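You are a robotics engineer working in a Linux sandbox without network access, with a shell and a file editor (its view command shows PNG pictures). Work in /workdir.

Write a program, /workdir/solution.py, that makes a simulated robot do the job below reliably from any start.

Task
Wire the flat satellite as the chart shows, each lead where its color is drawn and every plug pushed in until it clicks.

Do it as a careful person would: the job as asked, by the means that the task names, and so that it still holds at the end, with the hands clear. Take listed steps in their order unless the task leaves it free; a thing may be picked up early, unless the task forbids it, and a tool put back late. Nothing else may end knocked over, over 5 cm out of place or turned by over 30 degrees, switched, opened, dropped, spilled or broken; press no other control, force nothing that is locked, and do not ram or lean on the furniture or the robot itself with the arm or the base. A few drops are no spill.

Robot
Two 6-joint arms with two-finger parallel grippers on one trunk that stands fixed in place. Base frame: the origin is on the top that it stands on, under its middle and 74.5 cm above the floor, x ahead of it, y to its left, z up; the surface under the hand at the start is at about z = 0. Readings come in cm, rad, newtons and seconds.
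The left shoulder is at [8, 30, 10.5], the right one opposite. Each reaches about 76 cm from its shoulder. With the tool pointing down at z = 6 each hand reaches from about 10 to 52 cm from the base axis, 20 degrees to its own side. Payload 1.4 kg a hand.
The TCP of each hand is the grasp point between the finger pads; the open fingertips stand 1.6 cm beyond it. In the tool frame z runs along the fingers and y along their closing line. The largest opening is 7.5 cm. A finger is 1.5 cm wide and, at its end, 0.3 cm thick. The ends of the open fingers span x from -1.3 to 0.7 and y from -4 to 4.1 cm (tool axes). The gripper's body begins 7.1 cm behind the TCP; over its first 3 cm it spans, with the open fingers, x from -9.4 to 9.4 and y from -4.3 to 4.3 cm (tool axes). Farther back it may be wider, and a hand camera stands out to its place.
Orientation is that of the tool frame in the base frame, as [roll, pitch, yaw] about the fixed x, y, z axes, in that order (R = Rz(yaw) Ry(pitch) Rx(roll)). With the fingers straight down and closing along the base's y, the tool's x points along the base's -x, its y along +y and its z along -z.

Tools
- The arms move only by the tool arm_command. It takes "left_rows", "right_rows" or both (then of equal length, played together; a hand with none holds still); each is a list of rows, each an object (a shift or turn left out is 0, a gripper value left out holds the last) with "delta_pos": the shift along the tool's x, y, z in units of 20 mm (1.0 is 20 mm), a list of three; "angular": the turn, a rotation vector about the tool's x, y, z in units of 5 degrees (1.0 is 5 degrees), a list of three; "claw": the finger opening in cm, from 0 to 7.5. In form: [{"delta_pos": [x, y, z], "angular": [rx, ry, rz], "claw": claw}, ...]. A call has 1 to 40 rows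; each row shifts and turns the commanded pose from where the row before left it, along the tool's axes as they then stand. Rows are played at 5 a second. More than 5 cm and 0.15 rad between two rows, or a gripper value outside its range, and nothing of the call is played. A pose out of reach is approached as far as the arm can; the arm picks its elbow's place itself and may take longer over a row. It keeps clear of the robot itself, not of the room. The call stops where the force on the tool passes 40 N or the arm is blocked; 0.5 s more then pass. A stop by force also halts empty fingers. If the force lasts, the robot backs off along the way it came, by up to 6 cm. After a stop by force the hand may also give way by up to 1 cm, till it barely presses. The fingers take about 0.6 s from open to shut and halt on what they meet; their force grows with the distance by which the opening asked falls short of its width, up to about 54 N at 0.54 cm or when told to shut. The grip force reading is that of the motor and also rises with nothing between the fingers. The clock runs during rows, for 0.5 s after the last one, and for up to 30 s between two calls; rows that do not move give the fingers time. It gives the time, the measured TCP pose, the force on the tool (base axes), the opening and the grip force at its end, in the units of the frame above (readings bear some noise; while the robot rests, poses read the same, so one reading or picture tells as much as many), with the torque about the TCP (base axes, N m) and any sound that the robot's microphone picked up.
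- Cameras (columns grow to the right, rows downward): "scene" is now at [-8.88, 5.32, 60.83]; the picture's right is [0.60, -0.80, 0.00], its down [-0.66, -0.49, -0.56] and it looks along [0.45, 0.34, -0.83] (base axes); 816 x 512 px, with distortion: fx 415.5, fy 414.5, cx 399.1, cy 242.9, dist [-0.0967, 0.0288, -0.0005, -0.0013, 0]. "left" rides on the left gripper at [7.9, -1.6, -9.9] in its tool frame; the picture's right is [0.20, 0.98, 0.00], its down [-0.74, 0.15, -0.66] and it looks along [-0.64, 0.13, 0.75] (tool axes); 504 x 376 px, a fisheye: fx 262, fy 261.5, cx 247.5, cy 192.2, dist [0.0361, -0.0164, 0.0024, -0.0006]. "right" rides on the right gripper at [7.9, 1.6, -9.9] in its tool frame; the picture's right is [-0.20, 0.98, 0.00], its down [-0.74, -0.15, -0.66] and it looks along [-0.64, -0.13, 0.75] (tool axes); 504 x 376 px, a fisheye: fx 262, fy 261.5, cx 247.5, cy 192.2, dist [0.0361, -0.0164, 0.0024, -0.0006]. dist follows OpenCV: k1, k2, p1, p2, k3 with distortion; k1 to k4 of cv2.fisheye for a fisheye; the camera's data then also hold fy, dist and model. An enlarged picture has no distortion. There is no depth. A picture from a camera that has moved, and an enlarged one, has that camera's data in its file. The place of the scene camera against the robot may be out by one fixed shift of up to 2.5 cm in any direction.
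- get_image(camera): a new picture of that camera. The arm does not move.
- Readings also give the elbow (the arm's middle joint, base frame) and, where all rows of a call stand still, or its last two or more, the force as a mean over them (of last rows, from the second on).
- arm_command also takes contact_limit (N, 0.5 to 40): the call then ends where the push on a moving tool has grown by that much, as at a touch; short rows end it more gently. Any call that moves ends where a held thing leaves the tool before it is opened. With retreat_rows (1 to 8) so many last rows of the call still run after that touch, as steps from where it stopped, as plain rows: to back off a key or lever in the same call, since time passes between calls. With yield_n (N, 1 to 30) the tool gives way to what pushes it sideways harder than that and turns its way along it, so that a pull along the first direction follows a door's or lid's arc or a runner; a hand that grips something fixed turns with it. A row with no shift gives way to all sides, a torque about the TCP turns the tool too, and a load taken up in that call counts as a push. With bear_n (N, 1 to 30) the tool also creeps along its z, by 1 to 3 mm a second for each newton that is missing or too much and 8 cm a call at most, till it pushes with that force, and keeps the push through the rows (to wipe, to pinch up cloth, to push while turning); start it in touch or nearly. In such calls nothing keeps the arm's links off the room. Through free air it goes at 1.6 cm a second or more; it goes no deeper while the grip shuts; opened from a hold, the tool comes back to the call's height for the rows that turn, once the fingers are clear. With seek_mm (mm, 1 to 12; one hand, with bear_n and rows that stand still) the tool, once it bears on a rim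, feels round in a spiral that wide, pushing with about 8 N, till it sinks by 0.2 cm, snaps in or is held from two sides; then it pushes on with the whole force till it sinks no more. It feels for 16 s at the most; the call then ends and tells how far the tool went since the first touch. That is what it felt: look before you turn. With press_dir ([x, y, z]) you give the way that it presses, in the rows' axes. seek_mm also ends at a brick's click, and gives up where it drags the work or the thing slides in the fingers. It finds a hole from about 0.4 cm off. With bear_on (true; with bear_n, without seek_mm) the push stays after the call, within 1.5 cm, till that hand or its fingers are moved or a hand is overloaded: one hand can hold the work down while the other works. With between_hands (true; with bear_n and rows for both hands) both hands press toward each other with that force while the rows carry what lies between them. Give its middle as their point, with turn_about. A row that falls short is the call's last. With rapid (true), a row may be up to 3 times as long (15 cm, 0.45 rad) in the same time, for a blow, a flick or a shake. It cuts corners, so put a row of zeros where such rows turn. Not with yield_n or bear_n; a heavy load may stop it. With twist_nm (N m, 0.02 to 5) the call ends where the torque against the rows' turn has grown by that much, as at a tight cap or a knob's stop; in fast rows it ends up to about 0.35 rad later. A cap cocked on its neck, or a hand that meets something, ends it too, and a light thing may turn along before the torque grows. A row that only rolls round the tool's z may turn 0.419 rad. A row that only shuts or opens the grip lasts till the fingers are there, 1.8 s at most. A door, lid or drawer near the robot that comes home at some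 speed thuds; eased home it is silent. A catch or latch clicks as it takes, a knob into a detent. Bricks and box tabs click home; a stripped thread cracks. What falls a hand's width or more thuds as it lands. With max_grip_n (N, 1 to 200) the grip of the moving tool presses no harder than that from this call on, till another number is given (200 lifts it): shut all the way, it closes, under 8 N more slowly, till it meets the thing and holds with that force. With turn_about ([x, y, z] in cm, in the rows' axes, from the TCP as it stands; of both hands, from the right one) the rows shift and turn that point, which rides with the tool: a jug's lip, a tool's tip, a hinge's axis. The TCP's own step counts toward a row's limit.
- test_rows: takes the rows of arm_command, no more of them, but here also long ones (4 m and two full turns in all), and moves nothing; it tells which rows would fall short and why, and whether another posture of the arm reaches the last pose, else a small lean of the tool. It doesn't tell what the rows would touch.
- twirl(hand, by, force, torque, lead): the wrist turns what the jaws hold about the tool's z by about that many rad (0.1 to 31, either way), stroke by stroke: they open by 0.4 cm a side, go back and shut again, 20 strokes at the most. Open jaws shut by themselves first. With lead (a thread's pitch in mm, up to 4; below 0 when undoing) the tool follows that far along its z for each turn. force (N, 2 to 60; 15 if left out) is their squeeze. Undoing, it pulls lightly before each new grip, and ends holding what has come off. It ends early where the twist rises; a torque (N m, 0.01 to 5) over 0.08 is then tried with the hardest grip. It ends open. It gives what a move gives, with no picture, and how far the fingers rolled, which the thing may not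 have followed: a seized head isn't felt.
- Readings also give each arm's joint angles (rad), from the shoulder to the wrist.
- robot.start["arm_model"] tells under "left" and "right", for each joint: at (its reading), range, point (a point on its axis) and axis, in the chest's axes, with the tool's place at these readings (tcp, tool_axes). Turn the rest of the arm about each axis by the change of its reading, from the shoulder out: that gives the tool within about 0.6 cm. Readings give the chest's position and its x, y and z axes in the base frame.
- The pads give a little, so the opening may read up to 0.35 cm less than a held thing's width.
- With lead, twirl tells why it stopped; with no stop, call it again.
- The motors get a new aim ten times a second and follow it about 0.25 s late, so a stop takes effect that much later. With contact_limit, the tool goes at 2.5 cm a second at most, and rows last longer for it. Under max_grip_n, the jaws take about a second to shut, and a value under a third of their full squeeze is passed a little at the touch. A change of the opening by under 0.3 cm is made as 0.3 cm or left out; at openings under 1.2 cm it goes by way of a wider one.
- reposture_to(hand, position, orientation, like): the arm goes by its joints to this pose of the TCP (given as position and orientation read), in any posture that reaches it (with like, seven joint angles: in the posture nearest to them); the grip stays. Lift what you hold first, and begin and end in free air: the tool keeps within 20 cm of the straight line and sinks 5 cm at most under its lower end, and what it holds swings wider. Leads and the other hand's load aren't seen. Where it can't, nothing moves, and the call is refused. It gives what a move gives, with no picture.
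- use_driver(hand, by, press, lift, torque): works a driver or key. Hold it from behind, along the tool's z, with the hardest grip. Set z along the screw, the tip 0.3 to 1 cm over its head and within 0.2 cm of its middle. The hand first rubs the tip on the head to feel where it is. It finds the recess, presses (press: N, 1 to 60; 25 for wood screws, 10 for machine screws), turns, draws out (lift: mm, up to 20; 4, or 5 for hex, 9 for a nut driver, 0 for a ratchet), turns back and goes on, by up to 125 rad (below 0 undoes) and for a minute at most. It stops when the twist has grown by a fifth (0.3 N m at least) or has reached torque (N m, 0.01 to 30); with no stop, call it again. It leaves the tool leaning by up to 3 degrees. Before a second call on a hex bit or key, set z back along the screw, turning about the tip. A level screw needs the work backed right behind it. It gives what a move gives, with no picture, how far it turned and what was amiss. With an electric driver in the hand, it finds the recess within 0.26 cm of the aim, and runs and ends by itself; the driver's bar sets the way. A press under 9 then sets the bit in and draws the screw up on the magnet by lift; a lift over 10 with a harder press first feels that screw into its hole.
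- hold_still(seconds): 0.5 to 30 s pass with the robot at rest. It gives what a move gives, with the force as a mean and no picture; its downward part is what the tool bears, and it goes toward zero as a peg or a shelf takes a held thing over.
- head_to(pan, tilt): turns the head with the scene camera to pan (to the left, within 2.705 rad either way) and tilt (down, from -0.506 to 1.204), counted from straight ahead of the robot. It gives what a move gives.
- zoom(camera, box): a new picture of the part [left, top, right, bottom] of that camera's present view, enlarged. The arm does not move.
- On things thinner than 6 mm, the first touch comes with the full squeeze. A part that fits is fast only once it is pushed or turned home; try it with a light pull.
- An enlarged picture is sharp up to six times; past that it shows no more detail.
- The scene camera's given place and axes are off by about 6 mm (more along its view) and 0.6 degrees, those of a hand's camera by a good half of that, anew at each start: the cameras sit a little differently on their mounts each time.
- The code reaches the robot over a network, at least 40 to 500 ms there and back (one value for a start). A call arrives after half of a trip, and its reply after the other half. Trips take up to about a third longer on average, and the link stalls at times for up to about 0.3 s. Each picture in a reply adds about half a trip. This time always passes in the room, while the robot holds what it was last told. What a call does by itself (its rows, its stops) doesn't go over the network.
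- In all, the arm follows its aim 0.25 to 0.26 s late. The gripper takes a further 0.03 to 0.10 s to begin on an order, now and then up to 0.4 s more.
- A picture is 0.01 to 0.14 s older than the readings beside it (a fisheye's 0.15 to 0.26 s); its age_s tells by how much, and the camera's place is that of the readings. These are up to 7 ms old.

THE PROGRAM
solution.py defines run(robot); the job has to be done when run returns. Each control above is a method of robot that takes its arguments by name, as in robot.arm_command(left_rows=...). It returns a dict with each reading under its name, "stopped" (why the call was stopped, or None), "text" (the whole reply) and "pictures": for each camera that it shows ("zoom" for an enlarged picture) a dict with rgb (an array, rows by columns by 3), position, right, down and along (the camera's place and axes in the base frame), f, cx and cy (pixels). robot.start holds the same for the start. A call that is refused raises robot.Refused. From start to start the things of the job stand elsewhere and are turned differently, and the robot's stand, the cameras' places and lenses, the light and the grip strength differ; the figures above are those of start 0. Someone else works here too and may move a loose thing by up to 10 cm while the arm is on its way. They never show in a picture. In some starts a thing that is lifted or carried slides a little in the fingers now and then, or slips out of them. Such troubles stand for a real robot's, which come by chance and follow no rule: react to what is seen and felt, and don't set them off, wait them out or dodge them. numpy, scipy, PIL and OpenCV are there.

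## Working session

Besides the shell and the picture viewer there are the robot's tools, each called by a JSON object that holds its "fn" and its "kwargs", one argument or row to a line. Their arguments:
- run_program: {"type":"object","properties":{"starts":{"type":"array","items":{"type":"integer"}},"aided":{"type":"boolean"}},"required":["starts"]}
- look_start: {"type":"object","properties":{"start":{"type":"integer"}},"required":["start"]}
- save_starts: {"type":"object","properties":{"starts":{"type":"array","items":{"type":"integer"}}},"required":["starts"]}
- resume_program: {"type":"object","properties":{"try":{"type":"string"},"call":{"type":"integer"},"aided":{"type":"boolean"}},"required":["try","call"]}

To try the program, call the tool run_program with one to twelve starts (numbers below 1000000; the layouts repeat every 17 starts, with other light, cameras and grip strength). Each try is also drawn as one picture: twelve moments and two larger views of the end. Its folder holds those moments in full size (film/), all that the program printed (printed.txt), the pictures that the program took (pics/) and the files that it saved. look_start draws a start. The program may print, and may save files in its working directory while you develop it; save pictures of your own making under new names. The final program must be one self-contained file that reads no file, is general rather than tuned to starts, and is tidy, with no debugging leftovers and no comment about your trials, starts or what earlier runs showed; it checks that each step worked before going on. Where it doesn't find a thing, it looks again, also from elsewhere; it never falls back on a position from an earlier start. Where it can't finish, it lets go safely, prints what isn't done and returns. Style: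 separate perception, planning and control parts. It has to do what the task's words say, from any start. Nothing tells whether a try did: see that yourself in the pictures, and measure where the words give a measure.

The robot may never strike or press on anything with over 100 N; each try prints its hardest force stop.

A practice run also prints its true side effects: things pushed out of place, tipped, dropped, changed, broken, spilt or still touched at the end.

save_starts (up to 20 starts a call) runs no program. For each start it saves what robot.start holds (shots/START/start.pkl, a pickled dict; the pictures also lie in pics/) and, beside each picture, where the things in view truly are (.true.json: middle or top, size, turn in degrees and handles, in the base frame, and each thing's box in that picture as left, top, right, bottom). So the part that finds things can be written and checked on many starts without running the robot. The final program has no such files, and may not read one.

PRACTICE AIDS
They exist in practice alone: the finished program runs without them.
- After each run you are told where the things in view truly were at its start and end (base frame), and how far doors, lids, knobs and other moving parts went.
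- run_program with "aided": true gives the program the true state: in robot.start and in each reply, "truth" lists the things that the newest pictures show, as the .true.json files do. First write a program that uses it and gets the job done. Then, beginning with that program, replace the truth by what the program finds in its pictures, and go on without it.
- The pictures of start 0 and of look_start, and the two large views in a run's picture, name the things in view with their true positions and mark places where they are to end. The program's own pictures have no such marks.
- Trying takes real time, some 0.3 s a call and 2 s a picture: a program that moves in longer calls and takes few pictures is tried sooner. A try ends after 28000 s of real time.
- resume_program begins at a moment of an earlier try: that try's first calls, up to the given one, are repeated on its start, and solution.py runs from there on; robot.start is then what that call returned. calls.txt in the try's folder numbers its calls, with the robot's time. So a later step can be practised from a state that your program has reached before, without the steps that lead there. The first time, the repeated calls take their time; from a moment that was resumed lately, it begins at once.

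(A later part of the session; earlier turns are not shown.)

```bash
cd /workdir && cat src/a_geometry.py src/b_perception.py | head -c 29000
```

```text
"""Wires the flat satellite as its chart shows.

Each plug is picked up lying, tipped upright against the side of a box, steered over its socket by the
hand camera and pushed in until it clicks. Lengths are in cm, angles in rad, forces in N.
"""
import copy
import itertools
import re

import cv2
import numpy as np
from scipy.optimize import least_squares
from scipy.spatial.transform import Rotation

# ======================================================================================================
# The things of the job, and geometry
# ======================================================================================================

# Board frame: origin in the COMPUTER LINK socket on the lids, x to the back, y to the left.
# The sockets are listed as the chart draws them: back row, then front row, each from left to right.
SOCKETS = {
    'POWER BAT': (11.6, 15.5), 'POWER A': (11.6, 10.5), 'POWER B': (11.6, 5.5),
    'RADIO POWER': (11.6, -4.2), 'RADIO LINK': (11.6, -9.8), 'BATTERY OUT': (0, 14),
    'COMPUTER POWER': (0, 5), 'COMPUTER LINK': (0, 0), 'COMPUTER SUN': (0, -5), 'SENSOR OUT': (0, -13.5)}
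BOXES = {
    'POWER': (6.6, 14.0, 2.8, 18.2), 'RADIO': (6.6, 14.0, -13.0, -1.0), 'BATTERY': (-5.0, 2.4, 9.8, 18.2),
    'COMPUTER': (-5.0, 2.4, -7.7, 7.7), 'SENSOR': (-5.0, 2.4, -17.0, -10.0)}
LID_COLORS = {'POWER': (190, 125, 35), 'RADIO': (200, 200, 205), 'BATTERY': (40, 130, 135),
              'COMPUTER': (45, 45, 48), 'SENSOR': (110, 112, 120)}
LID_Z, RING_RADIUS = 3.6, 1.05
PLATE, PLATE_Z = (-6.4, 15.5, -18.4, 19.4), 0.6
BOARD_AREA = (-7.0, 16.0, -19.0, 20.0)
CHART_FOOT, CHART_LEAN, CHART_HEIGHT, CHART_HALF_WIDTH = 16.0, 0.6, 27.0, 22.0

# Plug frame: origin in the middle of the colored body, z toward the pin.
BODY_R, BODY_END, PIN_R, PIN_END = 0.74, 1.3, 0.395, 2.3
RELIEF_R, RELIEF_END = (0.43, 0.29), -2.3
# Hue range in degrees and least saturation of each lead color.
HUES = {'red': (-14, 9.5, 0.43), 'orange': (10, 26, 0.43), 'yellow': (39.5, 60, 0.43),
        'green': (115, 160, 0.31), 'blue': (203, 235, 0.42)}

# One finger near its end, in the tool frame; y counts outward from its pad.
FINGER = np.array([[0.6, 0, 1.6], [-0.5, 0, 1.6], [-2.7, 0, -1], [0.6, 0, -1],
                   [0.6, 0.24, 1.6], [-0.5, 0.24, 1.6], [-2.7, 0.8, -1], [0.6, 0.75, -1]])
UP = np.array([0.0, 0.0, 1.0])
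DOWN = np.diag([-1.0, 1.0, -1.0])


def unit(v):
    return np.asarray(v, float) / np.linalg.norm(v)


def rotv(v):
    return cv2.Rodrigues(np.asarray(v, float))[0]


def rvec(R):
    return Rotation.from_matrix(R).as_rotvec()


def Rx(a):
    return rotv([a, 0, 0])


def Ry(a):
    return rotv([0, a, 0])


def Rz(a):
    return rotv([0, 0, a])


def heading(v):
    return np.arctan2(v[1], v[0])


def wrap(angle):
    return (angle + np.pi) % (2 * np.pi) - np.pi


class Pose:
    """A frame; `a @ b` takes a pose or points given in it to the outer frame."""

    def __init__(self, p, R=np.eye(3)):
        self.p, self.R = np.array(p, float), np.array(R, float)

    def __matmul__(self, other):
        if isinstance(other, Pose):
            return Pose(self.p + self.R @ other.p, self.R @ other.R)
        return np.asarray(other, float) @ self.R.T + self.p

    def inv(self):
        return Pose(-self.R.T @ self.p, self.R.T)

    def moved(self, shift):
        return Pose(self.p + shift, self.R)

    def toward(self, other, share):
        return Pose(self.p + share * (other.p - self.p), self.R @ rotv(share * rvec(self.R.T @ other.R)))

    def apart(self, other):
        """Distance and angle to another pose."""
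        return np.linalg.norm(self.p - other.p), np.linalg.norm(rvec(self.R.T @ other.R))


def plug_pose(middle, yaw, rise=0.0):
    """A plug whose pin points along the yaw, and above the level by the rise."""
    return Pose(middle, Rz(yaw) @ Ry(np.pi / 2 - rise))


def underside(plug):
    """Height of a plug's lowest point."""
    rise = plug.R[2, 2]
    rims = ((PIN_END, PIN_R), (BODY_END, BODY_R), (-BODY_END, BODY_R))
    return plug.p[2] + min(z * rise - radius * np.sqrt(1 - rise ** 2) for z, radius in rims)


def socket_point(name, height=0.0):
    return np.array([*SOCKETS[name], height])


class Kinematics:
    """One arm, from the robot's own model of it. A joint truly stands at its reading plus its offset."""
    JOINTS = [0, 1, 3, 4, 5, 6]
    STIFFNESS = np.array([8000, 8000, 8000, 1000, 1000, 1000])  # N cm per rad

    def __init__(self, model, chest):
        self.at, self.range, axes, points = (np.array(model[key])[self.JOINTS] for key in ('at', 'range', 'axis', 'point'))
        self.axes, self.points = axes / np.linalg.norm(axes, axis=1, keepdims=True), points + chest
        self.tool = Pose(np.add(model['tcp'], chest), Rotation.from_matrix(np.transpose(model['tool_axes'])).as_matrix())
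        base, shoulder, elbow, bend, side, roll = self.points
        wrist = side + self.axes[4] * ((roll - side) @ self.axes[4])
        self.sign, self.base = np.sign(self.axes[0, 2]), base[:2]
        self.shoulder = np.array([np.linalg.norm((shoulder - base)[:2]), shoulder[2]])
        self.lengths = np.linalg.norm([elbow - shoulder, bend - elbow, wrist - bend], axis=1)
        forearm = (bend - elbow) @ Rz(self.sign * self.at[0])
        self.crook = self.at[1] + self.at[2] - np.arctan2(forearm[0], forearm[2])
        self.wrist = self.tool.inv() @ wrist
        self.offsets = np.zeros(6)

    def pose(self, joints):
        pose = self.tool
        for point, axis, angle in zip(self.points[::-1], self.axes[::-1], (joints - self.at)[::-1]):
            turn = rotv(axis * angle)
            pose = Pose(point - turn @ point, turn) @ pose
        return pose

    def joints(self, pose):
        """Joint angles for a tool pose, limits aside; NaN where it is too far."""
        wrist = pose @ self.wrist
        azimuth = heading(wrist[:2] - self.base)
        R = Rz(-azimuth) @ pose.R
        pitch, side = np.arctan2(R[0, 2], R[2, 2]) % (2 * np.pi), np.arcsin(np.clip(R[1, 2], -1, 1))
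        roll = heading((Ry(pitch - np.pi) @ Rx(side) @ DOWN).T @ R[:, 0])
        upper, fore, link = self.lengths
        out, up = [np.linalg.norm(wrist[:2] - self.base), wrist[2]] - self.shoulder - link * np.array([np.sin(pitch), np.cos(pitch)])
        cosine = (out ** 2 + up ** 2 - upper ** 2 - fore ** 2) / (2 * upper * fore)
        bend = np.arccos(cosine) if abs(cosine) < 0.98 else np.nan
        shoulder = np.arctan2(out, up) - np.arctan2(fore * np.sin(bend), upper + fore * np.cos(bend))
        elbow = bend + self.crook
        return np.array([self.sign * azimuth, shoulder, elbow, pitch - shoulder - elbow, np.pi / 2 - self.sign * side, self.sign * roll])

    def lead_for(self, joints, point, force):
        """How far the command must lead the joints for this point of the tool to press with that force."""
        here = self.pose(joints) @ point
        return np.array([(self.pose(joints + step) @ point - here) @ force for step in 1e-4 * np.eye(6)]) / 1e-4 / self.STIFFNESS

    def margin(self, joints):
        """How far the true joints are from their nearest limit."""
        low, high = self.range.T + self.offsets
        return np.nan_to_num(np.min([joints - low, high - joints]), nan=-1.0)

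    def upper_arm(self, joints):
        """Shoulder and elbow."""
        out, up = self.shoulder[:, None] + np.outer([np.sin(joints[1]), np.cos(joints[1])], [0, self.lengths[0]])
        azimuth = self.sign * joints[0]
        return np.c_[self.base + np.outer(out, [np.cos(azimuth), np.sin(azimuth)]), up]


# ======================================================================================================
# Perception
# ======================================================================================================

class View:
    """A picture with its camera."""

    def __init__(self, picture, gains=1.0):
        self.rgb = np.ascontiguousarray(np.minimum(picture['rgb'] * gains + 0.5, 255), np.uint8)
        axes = np.array([picture[key] for key in ('right', 'down', 'along')], float).T
        self.pose = Pose(picture['position'], Rotation.from_matrix(axes).as_matrix())
        self.f = np.array([picture['f'], picture.get('fy', picture['f'])], float)
        self.c = np.array([picture['cx'], picture['cy']], float)
        self.model, self.dist = picture.get('model'), np.array(picture.get('dist', []), float)
        self.size = np.array(self.rgb.shape[1::-1])

    def at(self, pose):
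        other = copy.copy(self)
        other.pose = pose
        return other

    def within(self, frame):
        """The same view, with its camera given in that frame."""
        return self.at(frame.inv() @ self.pose)

    def project(self, points):
        local = (np.asarray(points, float) - self.pose.p) @ self.pose.R
        xy, z = local[..., :2], local[..., 2:]
        if self.model == 'fisheye':
            r = np.linalg.norm(xy, axis=-1, keepdims=True) + 1e-9
            angle = np.minimum(np.arctan2(r, z), 1.6)
            return self.c + self.f * xy / r * angle * np.polyval(np.r_[self.dist[::-1], 1], angle ** 2)
        xy = np.clip(xy / np.maximum(z, 1e-3), -2, 2)
        if self.model:
            k1, k2, p1, p2, k3 = self.dist
            x, y = xy[..., 0], xy[..., 1]
            r2 = x * x + y * y
            gain = 1 + r2 * (k1 + r2 * (k2 + r2 * k3))
            xy = np.stack([x * gain + 2 * p1 * x * y + p2 * (r2 + 2 * x * x), y * gain + p1 * (r2 + 2 * y * y) + 2 * p2 * x * y], -1)
        return self.c + self.f * xy

    def rays(self, pixels):
        pixels = np.asarray(pixels, float)
        flat = ((pixels - self.c) / self.f).reshape(-1, 1, 2)
        if self.model == 'fisheye':
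            flat = cv2.fisheye.undistortPoints(flat, np.eye(3), self.dist)
        elif self.model:
            flat = cv2.undistortPoints(flat, np.eye(3), self.dist)
        rays = np.concatenate([flat.reshape(pixels.shape), np.ones(pixels.shape[:-1] + (1,))], -1) @ self.pose.R.T
        return rays / np.linalg.norm(rays, axis=-1, keepdims=True)

    def on_plane(self, pixels, z):
        rays = self.rays(pixels)
        return self.pose.p + rays * (z - self.pose.p[2]) / np.minimum(rays[..., 2:], -1e-3)

    def shows(self, pixels, margin=0):
        return np.all((pixels >= margin) & (pixels <= self.size - 1 - margin), axis=-1)

    def top_view(self, area, scale, z=0.0):
        """The plane at height z, x along the rows and y along the columns; also where it is in the picture."""
        x, y = np.meshgrid(np.arange(area[0], area[1], 1 / scale), np.arange(area[2], area[3], 1 / scale), indexing='ij')
        pixels = self.project(np.stack([x, y, np.full_like(x, z)], -1))
        return sample(self.rgb, pixels), self.shows(pixels)


def sample(image, pixels):
    flat = np.asarray(pixels, np.float32).reshape(-1, pixels.shape[-2], 2)
    values = cv2.remap(image, flat, None, cv2.INTER_LINEAR, borderMode=cv2.BORDER_REPLICATE)
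    return values.reshape(pixels.shape[:-1] + image.shape[2:])


def blur(image, sigma):
    return cv2.GaussianBlur(image, (0, 0), sigma)


def ramp(value, low, high):
    return np.clip((value - low) / (high - low), 0, 1)


def tones(rgb):
    """Brightness and two color differences, on a compressed scale."""
    v = np.log(rgb.astype(np.float32) + 25)
    return np.stack([v.mean(-1), v[..., 0] - v[..., 2], v[..., 1] - (v[..., 0] + v[..., 2]) / 2], -1)


def color_match(rgb, color):
    hue, saturation, value = np.moveaxis(cv2.cvtColor(rgb.astype(np.float32) / 255, cv2.COLOR_RGB2HSV), -1, 0)
    low, high, least = HUES[color]
    off = np.abs((hue - (low + high) / 2 + 180) % 360 - 180) - (high - low) / 2
    return (ramp(-off, -2, 2) * ramp(saturation, least - 0.1, least + 0.05) * ramp(value, 0.03, 0.07)).astype(np.float32)


def darkness(rgb):
    value = rgb.max(-1).astype(np.float32)
    return ramp(value / np.percentile(value, 80), 0.65, 0.35)


def subpixel_peak(score):
    """Row and column of the highest score, and that score; 0 where it lies on the rim."""
    _, peak, _, (col, row) = cv2.minMaxLoc(score)
    at = np.array([row, col], float)
    if not (0 < row < score.shape[0] - 1 and 0 < col < score.shape[1] - 1):
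        return at, 0.0
    for k, (a, b, c) in enumerate((score[row - 1:row + 2, col], score[row, col - 1:col + 2])):
        at[k] += 0.5 * (a - c) / min(a - 2 * b + c, -1e-9)
    return at, peak


def thick_spots(match):
    """Pixels in the middle of the patches of a color and the patches' half widths there, thickest first."""
    mask = cv2.morphologyEx((match > 0.5).astype(np.uint8), cv2.MORPH_CLOSE, np.ones((3, 3), np.uint8))
    half = blur(cv2.distanceTransform(mask, cv2.DIST_L2, 5), 1.0)
    rows, cols = np.nonzero((half >= cv2.dilate(half, np.ones((5, 5), np.uint8))) & (half > 1.5))
    order = np.argsort(-half[rows, cols])
    return np.c_[cols, rows][order].astype(float), half[rows, cols][order] + 0.3


# ------------------------------------------------------------------------------------------ the board

def find_board(view):
    """Rough pose of the board in a wide picture, and how well it matches."""
    scale, area = 3, (0, 80, -45, 65)
    top = tones(blur(view.top_view(area, scale, LID_Z)[0], 0.6))
    x, y = np.meshgrid(np.arange(-10, 19, 1 / scale), np.arange(-22, 23, 1 / scale), indexing='ij')
    sight = view.pose.p - view.on_plane(view.c, LID_Z)
    best = (None, 0.0)
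    for yaw in np.radians(np.arange(-30, 31, 2)):
        u, v, _ = np.moveaxis(np.stack([x, y, 0 * x], -1) @ Rz(yaw), -1, 0)
        drawn = np.full(x.shape + (3,), 135, np.uint8)
        for depth, shade in ((3.0, 0.7), (1.5, 0.7), (0.0, 1.0)):
            du, dv, _ = depth * sight / sight[2] @ Rz(yaw)
            for name, (x0, x1, y0, y1) in BOXES.items():
                drawn[(u - du > x0) & (u - du < x1) & (v - dv > y0) & (v - dv < y1)] = shade * np.array(LID_COLORS[name])
        mask = ((u > -8) & (u < 15) & (v > -18) & (v < 19)).astype(np.float32)
        score = np.nan_to_num(cv2.matchTemplate(top, tones(drawn), cv2.TM_CCOEFF_NORMED, mask=mask), posinf=0)
        _, peak, _, (col, row) = cv2.minMaxLoc(score)
        if peak > best[1]:
            best = (Pose([area[0] + row / scale + 10, area[2] + col / scale + 22, LID_Z], Rz(yaw)), peak)
    return best


def find_ring(view, xy, reach):
    """Middle of the socket's ring near xy and how clear it is, for a view in the board frame."""
    scale, half = 20, 1.5
    top, seen = view.top_view(np.repeat(xy, 2) + np.array([-1, 1, -1, 1]) * (half + reach), scale)
    if seen.mean() < 0.9:
        return None, 0.0
    gx, gy = np.gradient(blur(tones(top), 1.0), axis=(0, 1))
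    xx, cross, yy = (gx * gx).sum(-1), (gx * gy).sum(-1), (gy * gy).sum(-1)
    edges = (np.stack([xx - yy, 2 * cross], -1) / (xx + yy + 1e-4)[..., None]).astype(np.float32)
    u, v = np.meshgrid(*[np.arange(-half, half + 1e-6, 1 / scale)] * 2, indexing='ij')
    r, angle = np.hypot(u, v), np.arctan2(v, u)
    weight = np.exp(-((r - RING_RADIUS) / 0.06) ** 2) + np.exp(-((r - 0.48) / 0.08) ** 2)
    ring = (np.stack([np.cos(2 * angle), np.sin(2 * angle)], -1) * (weight / weight.sum())[..., None]).astype(np.float32)
    at, peak = subpixel_peak(cv2.matchTemplate(edges, ring, cv2.TM_CCORR))
    return np.array(xy) - reach + at / scale, peak


def resect(view, points, pixels, prior, turn_sd):
    """The view moved so that the points fall on the pixels, held lightly to the prior pose; also the misses in cm."""
    points, pixels = np.array(points), np.array(pixels)
    cm = np.linalg.norm(points - view.pose.p, axis=1)[:, None] / view.f

    def placed(x):
        return view.at(Pose(prior.p + x[:3], rotv(x[3:]) @ prior.R))

    def misses(x):
        return (placed(x).project(points) - pixels) * cm

    x = np.r_[view.pose.p - prior.p, rvec(view.pose.R @ prior.R.T)]
    spread = np.repeat([3.0, turn_sd], 3)
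    for soft in (0.2, 0.03):
        x = least_squares(lambda x: np.r_[misses(x).ravel(), 0.02 * x / spread], x, loss='cauchy', f_scale=soft, x_scale=spread).x
    return placed(x), np.linalg.norm(misses(x), axis=1)


def fit_rings(view, board):
    """Exact pose of the bare board in an enlarged scene picture, and the number of rings that agree."""
    seen = view.within(board)
    prior = seen.pose
    for reach in (1.6, 0.3, 0.2):
        rings = [(xy, *find_ring(seen, xy, reach)) for xy in SOCKETS.values()]
        pairs = [(np.r_[xy, 0], seen.project(np.r_[at, 0])) for xy, at, score in rings if score > 0.35]
        if len(pairs) < 6:
            return None, 0
        seen, miss = resect(seen, *zip(*pairs), prior, turn_sd=0.015)
    return view.pose @ seen.pose.inv(), int((miss < 0.06).sum())


def white_gains(views):
    """Gains for red, green and blue that take the color cast off the gray lids, for views in the board frame."""
    tops = [view.top_view(BOXES[name], 3) for view in views for name in ('RADIO', 'SENSOR')]
    gray = np.concatenate([top[seen] for top, seen in tops]) + 1.0
    return np.median(gray.mean(1, keepdims=True) / gray, axis=0) if len(gray) > 100 else 1.0


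class BoardMap:
    """Top view of the lids, by whose lettering any later picture is placed against the board."""

    def __init__(self, view, board):
        self.maps = {scale: self.flatten(view.within(board), 0, scale)[0] for scale in (6, 16)}
        spots = [(x, y) for x0, x1, y0, y1 in BOXES.values() for x in np.linspace(x0 + 1.0, x1 - 1.0, 7)
                 for y in np.linspace(y0 + 1.0, y1 - 1.0, int((y1 - y0) / 0.9))]
        self.spots = [spot for spot in spots if np.ptp(self.maps[16][self.window(spot, 16, 8)]) > 0.3]

    @staticmethod
    def flatten(view, pad, scale):
        top, seen = view.top_view(np.array(BOARD_AREA) + np.array([-1, 1, -1, 1]) * pad / scale, 2 * scale)
        return blur(tones(top)[..., 0], 1.6)[::2, ::2].copy(), seen[::2, ::2]

    @staticmethod
    def window(spot, scale, half, pad=0):
        i, j = np.round((np.array(spot) - BOARD_AREA[::2]) * scale).astype(int)
        return np.s_[i - half:i + half + 2 * pad + 1, j - half:j + half + 2 * pad + 1]

    def matches(self, view, scale, half, reach):
        """For each spot in view: its place, and how well it matches at each shift."""
        pad, half = round(reach * scale), round(half * scale)
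        top, seen = self.flatten(view, pad, scale)
        for spot in self.spots:
            window = self.window(spot, scale, half, pad)
            valid = cv2.erode(seen[window].astype(np.uint8), np.ones((2 * half + 1,) * 2, np.uint8))[half:-half, half:-half]
            if valid.any():
                patch = self.maps[scale][self.window(spot, scale, half)]
                yield np.r_[np.round(np.array(spot) * scale) / scale, 0], cv2.matchTemplate(top[window], patch, cv2.TM_CCOEFF_NORMED) * valid

    def locate(self, view, guess, reach):
        """Pose of the board in the frame that the view is given in, and the number of spots that agree."""
        seen = view.within(guess)
        prior = seen.pose
        votes = [blur(cv2.dilate(np.maximum(score - 0.5, 0) ** 2, np.ones((3, 3))), 1.5) for _, score in self.matches(seen, 6, 1.6, reach)]
        if len(votes) < 6:
            return None, 0
        seen = seen.at(prior.moved(np.r_[round(reach * 6) - subpixel_peak(sum(votes))[0], 0] / 6))
        for scale, half, near in ((6, 1.3, 1.0), (6, 1.0, 0.7), (16, 0.8, 0.3), (16, 0.8, 0.2)):
            peaks = [(point, *subpixel_peak(score)) for point, score in self.matches(seen, scale, half, near)]
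            pairs = [(point, seen.project(point + np.r_[at - round(near * scale), 0] / scale)) for point, at, peak in peaks if peak > 0.7]
            if len(pairs) < 6:
                return None, 0
            seen, miss = resect(seen, *zip(*pairs), prior, turn_sd=0.06)
        return view.pose @ seen.pose.inv(), int((miss < 0.04).sum())


# ------------------------------------------------------------------------------------------ the chart

def chart_pose(board, aside=0.0):
    """The chart's face: origin in the middle of its foot, x up the face, y to the left, z toward the reader."""
    return board @ Pose([CHART_FOOT, aside, -LID_Z], Ry(CHART_LEAN - np.pi / 2))


def read_chart(view, board):
    """The two sockets of each color, from the dots at the ends of its line, and how far the chart stands
    to the left of the board; None if the dots are not all plain."""
    scale, area = 10, (2, 32, -35, 35)
    face = blur(view.within(chart_pose(board)).top_view(area, scale)[0], 1.0)
    paper = np.median(face[:200, 250:450].reshape(-1, 3), axis=0)
    face = np.clip(face * (paper.mean() / paper * [1.03, 1, 0.95]) ** 0.7, 0, 255)
    choices = []
    for color in HUES:
        dots = []
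        for pixel, half in zip(*thick_spots(color_match(face, color))):
            dot = pixel[::-1] / scale + area[::2]
            if 0.6 < half / scale < 1.5 and all(np.linalg.norm(dot - other[:2]) > 3 for other in dots):
                dots.append((*dot, color))
        choices.append(list(itertools.combinations(dots[:3], 2)))
    places, best = np.array(list(SOCKETS.values())), (1.5, None)
    for pairs in itertools.product(*choices):
        dots = sorted(sum(pairs, ()), reverse=True)
        dots = [dot for row in (dots[:5], dots[5:]) for dot in sorted(row, key=lambda dot: -dot[1])]
        drawn = np.array([[up, left, 1] for up, left, _ in dots])
        miss = np.abs(drawn @ np.linalg.lstsq(drawn, places, rcond=None)[0] - places).max()
        if miss < best[0]:
            wiring = {color: [name for name, dot in zip(SOCKETS, dots) if dot[2] == color] for color in HUES}
            best = (miss, (wiring, drawn[:, 1].mean() - places[:, 1].mean()))
    return best[1]


# ------------------------------------------------------------------------------------ plugs and fingers

class Outline:
    """Points on a thing's outline in its own frame, each with the way along the outline, the way out, and its part."""

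    def __init__(self, pieces):
        rows = [np.broadcast_arrays(*piece[:3], np.full(3, piece[3])) for piece in pieces]
        self.points, self.along, self.out, part = (np.concatenate(column) for column in zip(*rows))
        self.part = part[:, 0]

    def seen(self, view):
        """Pixels and outward unit normals, for a view in the thing's frame."""
        pixels = view.project(self.points)
        along = view.project(self.points + 0.01 * self.along) - pixels
        normal = along[:, ::-1] * [1, -1] / (np.linalg.norm(along, axis=1, keepdims=True) + 1e-9)
        return pixels, normal * np.sign(((view.project(self.points + 0.01 * self.out) - pixels) * normal).sum(1, keepdims=True))


def find_edges(tone, likeness, pixels, normal, part, reach):
    """How far along each normal the part ends, in pixels, and how clearly."""
    steps, rows = np.arange(-reach - 2.5, reach + 2.6, 0.5), np.arange(len(pixels))
    at = pixels[:, None] + steps[:, None] * normal[:, None]
    tone, like = sample(tone, at), sample(likeness, at)[rows, :, part]
    slope = np.linalg.norm(tone[:, 5:-3] - tone[:, 3:-5], axis=-1)
    score = np.sqrt(slope) * like[:, :-8] * (1 - 0.7 * like[:, 8:]) * np.exp(-0.5 * (steps[4:-4] / reach) ** 2)
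    k = score.argmax(1).clip(2, slope.shape[1] - 3)
    k = k + np.array([slope[rows, k + d] for d in (-1, 0, 1)]).argmax(0) - 1
    a, b, c = (slope[rows, k + d] for d in (-1, 0, 1))
    offset = steps[4:-4][k] + 0.5 * np.clip(0.5 * (a - c) / np.minimum(a - 2 * b + c, -1e-6), -1, 1)
    return offset, ramp(score.max(1), 0.03, 0.2)


def robust_loss(z, plain):
    """Cauchy loss and its derivatives, but plain squares for the last few terms."""
    rho = np.array([np.log1p(z), 1 / (1 + z), -1 / (1 + z) ** 2])
    rho[:, -plain:] = z[-plain:], np.ones(plain), np.zeros(plain)
    return rho


def fit_outline(view, outline_from, place, spread, likeness, reaches, usable=None):
    """The pose place(x) whose outline lies on the picture's edges, x held to 0 within the spread;
    also the share of each part's outline that was found."""
    tone, x = blur(tones(view.rgb), 0.8), np.zeros(len(spread))
    for reach in reaches:
        seen = view.within(place(x))
        outline, scale = outline_from(seen.pose.p), view.f[0] / np.linalg.norm(seen.pose.p)
        pixels, normal = outline.seen(seen)
        offset, weight = find_edges(tone, likeness, pixels, normal, outline.part, max(2.0, round(reach * scale)))
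        free = view.shows(pixels, 3) & (usable(pixels) if usable else True)
        noise = 0.5 + 0.015 * scale

        def misses(x):
            return (((view.project(place(x) @ outline.points) - pixels) * normal).sum(1) - offset) / noise

        x = least_squares(lambda x: np.r_[misses(x) * weight * free, x / spread], x, x_scale=spread, max_nfev=30,
                          f_scale=max(1, 0.25 * reach * scale / noise), loss=lambda z: robust_loss(z, len(spread))).x
    found = (np.abs(misses(x)) < 1.5) * weight
    parts = [free & (outline.part == k) for k in range(likeness.shape[2])]
    return place(x), np.array([found[part].sum() / max(5, part.sum()) for part in parts])


def finger_corners(opening, side):
    return (FINGER + [0, opening / 2, 0]) * [1, side, 1]


def finger_outline(eye, opening):
    pieces = []
    for side in (-1, 1):
        corners = finger_corners(opening, side)
        flat = (corners - eye)[:, :2] / (corners - eye)[:, 2:]
        hull = corners[cv2.convexHull(flat.astype(np.float32) * 1000, returnPoints=False)[:, 0]]
        for a, b in zip(hull, np.roll(hull, 1, 0)):
            if max(a[2], b[2]) > 1:
                points = np.linspace(a, b, 12)[1:-1]
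                pieces.append((points[points[:, 2] > -0.5], unit(b - a), unit((a + b) / 2 - corners.mean(0)), 0))
    return Outline(pieces)


def find_fingers(view, opening):
    """Shift of the fingers from their nominal place and the share of their outline found, for a view in the tool frame."""
    outline = finger_outline(view.pose.p, opening)
    normal, light = outline.seen(view)[1], blur(tones(view.rgb)[..., 0], 1.0)
    grid = np.stack(np.meshgrid(*[np.arange(-0.9, 0.91, 0.1)] * 3), -1).reshape(-1, 3)
    pixels = view.project(outline.points + grid[:, None])
    step = np.clip(sample(light, pixels + 1.5 * normal) - sample(light, pixels - 1.5 * normal), -0.3, 0.3)
    first = grid[step.mean(1).argmax()]
    likeness = np.dstack([0.3 + 0.7 * darkness(blur(view.rgb, 0.8))] * 2)
    pose, found = fit_outline(view, lambda eye: finger_outline(eye, opening), lambda x: Pose(first + x), np.full(3, 0.3), likeness, (0.15, 0.1))
    return pose.p, found[0]


def finger_test(view, opening):
    """Test for pixels that no finger covers, for a view in the tool frame."""
    mask = np.zeros(view.rgb.shape[:2], np.uint8)
    for side in (-1, 1):
        corners = finger_corners(opening, side)
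        corners = np.r_[corners, corners[[2, 3, 6, 7]] + np.array([[-2, 0, -2], [0, 0, -2]] * 2)]
        cv2.fillConvexPoly(mask, cv2.convexHull(np.int32(view.project(corners).round())), 1)
    size = int(view.f[0] / 90) | 1
    mask = cv2.dilate(mask, np.ones((size, size), np.uint8)).astype(np.float32)
    return lambda pixels: sample(mask, pixels) < 0.5


def plug_outline(eye):
    """Outline of a plug's body (part 0), pin (1) and strain relief (2) as seen from the eye."""
    far = np.hypot(eye[0], eye[1]) + 1e-9
    u = np.array([eye[0], eye[1], 0]) / far
    v, pieces = np.cross(UP, u), []

    def radial(angle):
        return np.multiply.outer(np.cos(angle), u) + np.multiply.outer(np.sin(angle), v)

    def sides(z0, z1, r0, r1, count, part):
        t = np.linspace(0, 1, count)[:, None]
        for sign in (-1, 1):
            way = radial(sign * np.arccos(min(r0 / far, 1)))
            pieces.append(((z0 + t * (z1 - z0)) * UP + (r0 + t * (r1 - r0)) * way, UP, way, part))

    def arc(height, radius, angles, end, part):
        pieces.append((height * UP + radius * radial(angles), radial(angles + np.pi / 2), end * UP, part))

    near, hidden = np.linspace(-1.13, 1.13, 13), 0.8 * BODY_R * abs(eye[2]) / far
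    sides(-1.1, 1.2, BODY_R, BODY_R, 14, 0)
    sides(BODY_END + 0.1 + min(hidden, 0.8) * (eye[2] < 0), PIN_END - 0.1, PIN_R, PIN_R, 4, 1)
    sides(-BODY_END - 0.2 - min(hidden, 0.6) * (eye[2] > 0), RELIEF_END + 0.1, RELIEF_R[0] - 0.03, RELIEF_R[1] + 0.015, 4, 2)
    arc(PIN_END - 0.05, PIN_R, near[1::2] + np.pi * (eye[2] > PIN_END), 1, 1)
    for end, root in ((1, PIN_R), (-1, RELIEF_R[0])):
        arc(end * BODY_END, root if end * eye[2] > BODY_END else BODY_R, near, end, 0)
    return Outline(pieces)


def plug_likeness(rgb, color):
    """For each pixel, how like it is to a plug's body, pin and strain relief."""
    rgb = blur(rgb, 0.8)
    match = color_match(rgb, color)
    return np.stack([match, 0.6 * (1 - 0.7 * match), darkness(rgb) * (1 - match)], -1).astype(np.float32)


def best_plug(view, poses, shifts, likeness, usable=None):
    """Of these poses, each tried with these shifts in its own frame, the one that looks most like a plug; also its score."""
```

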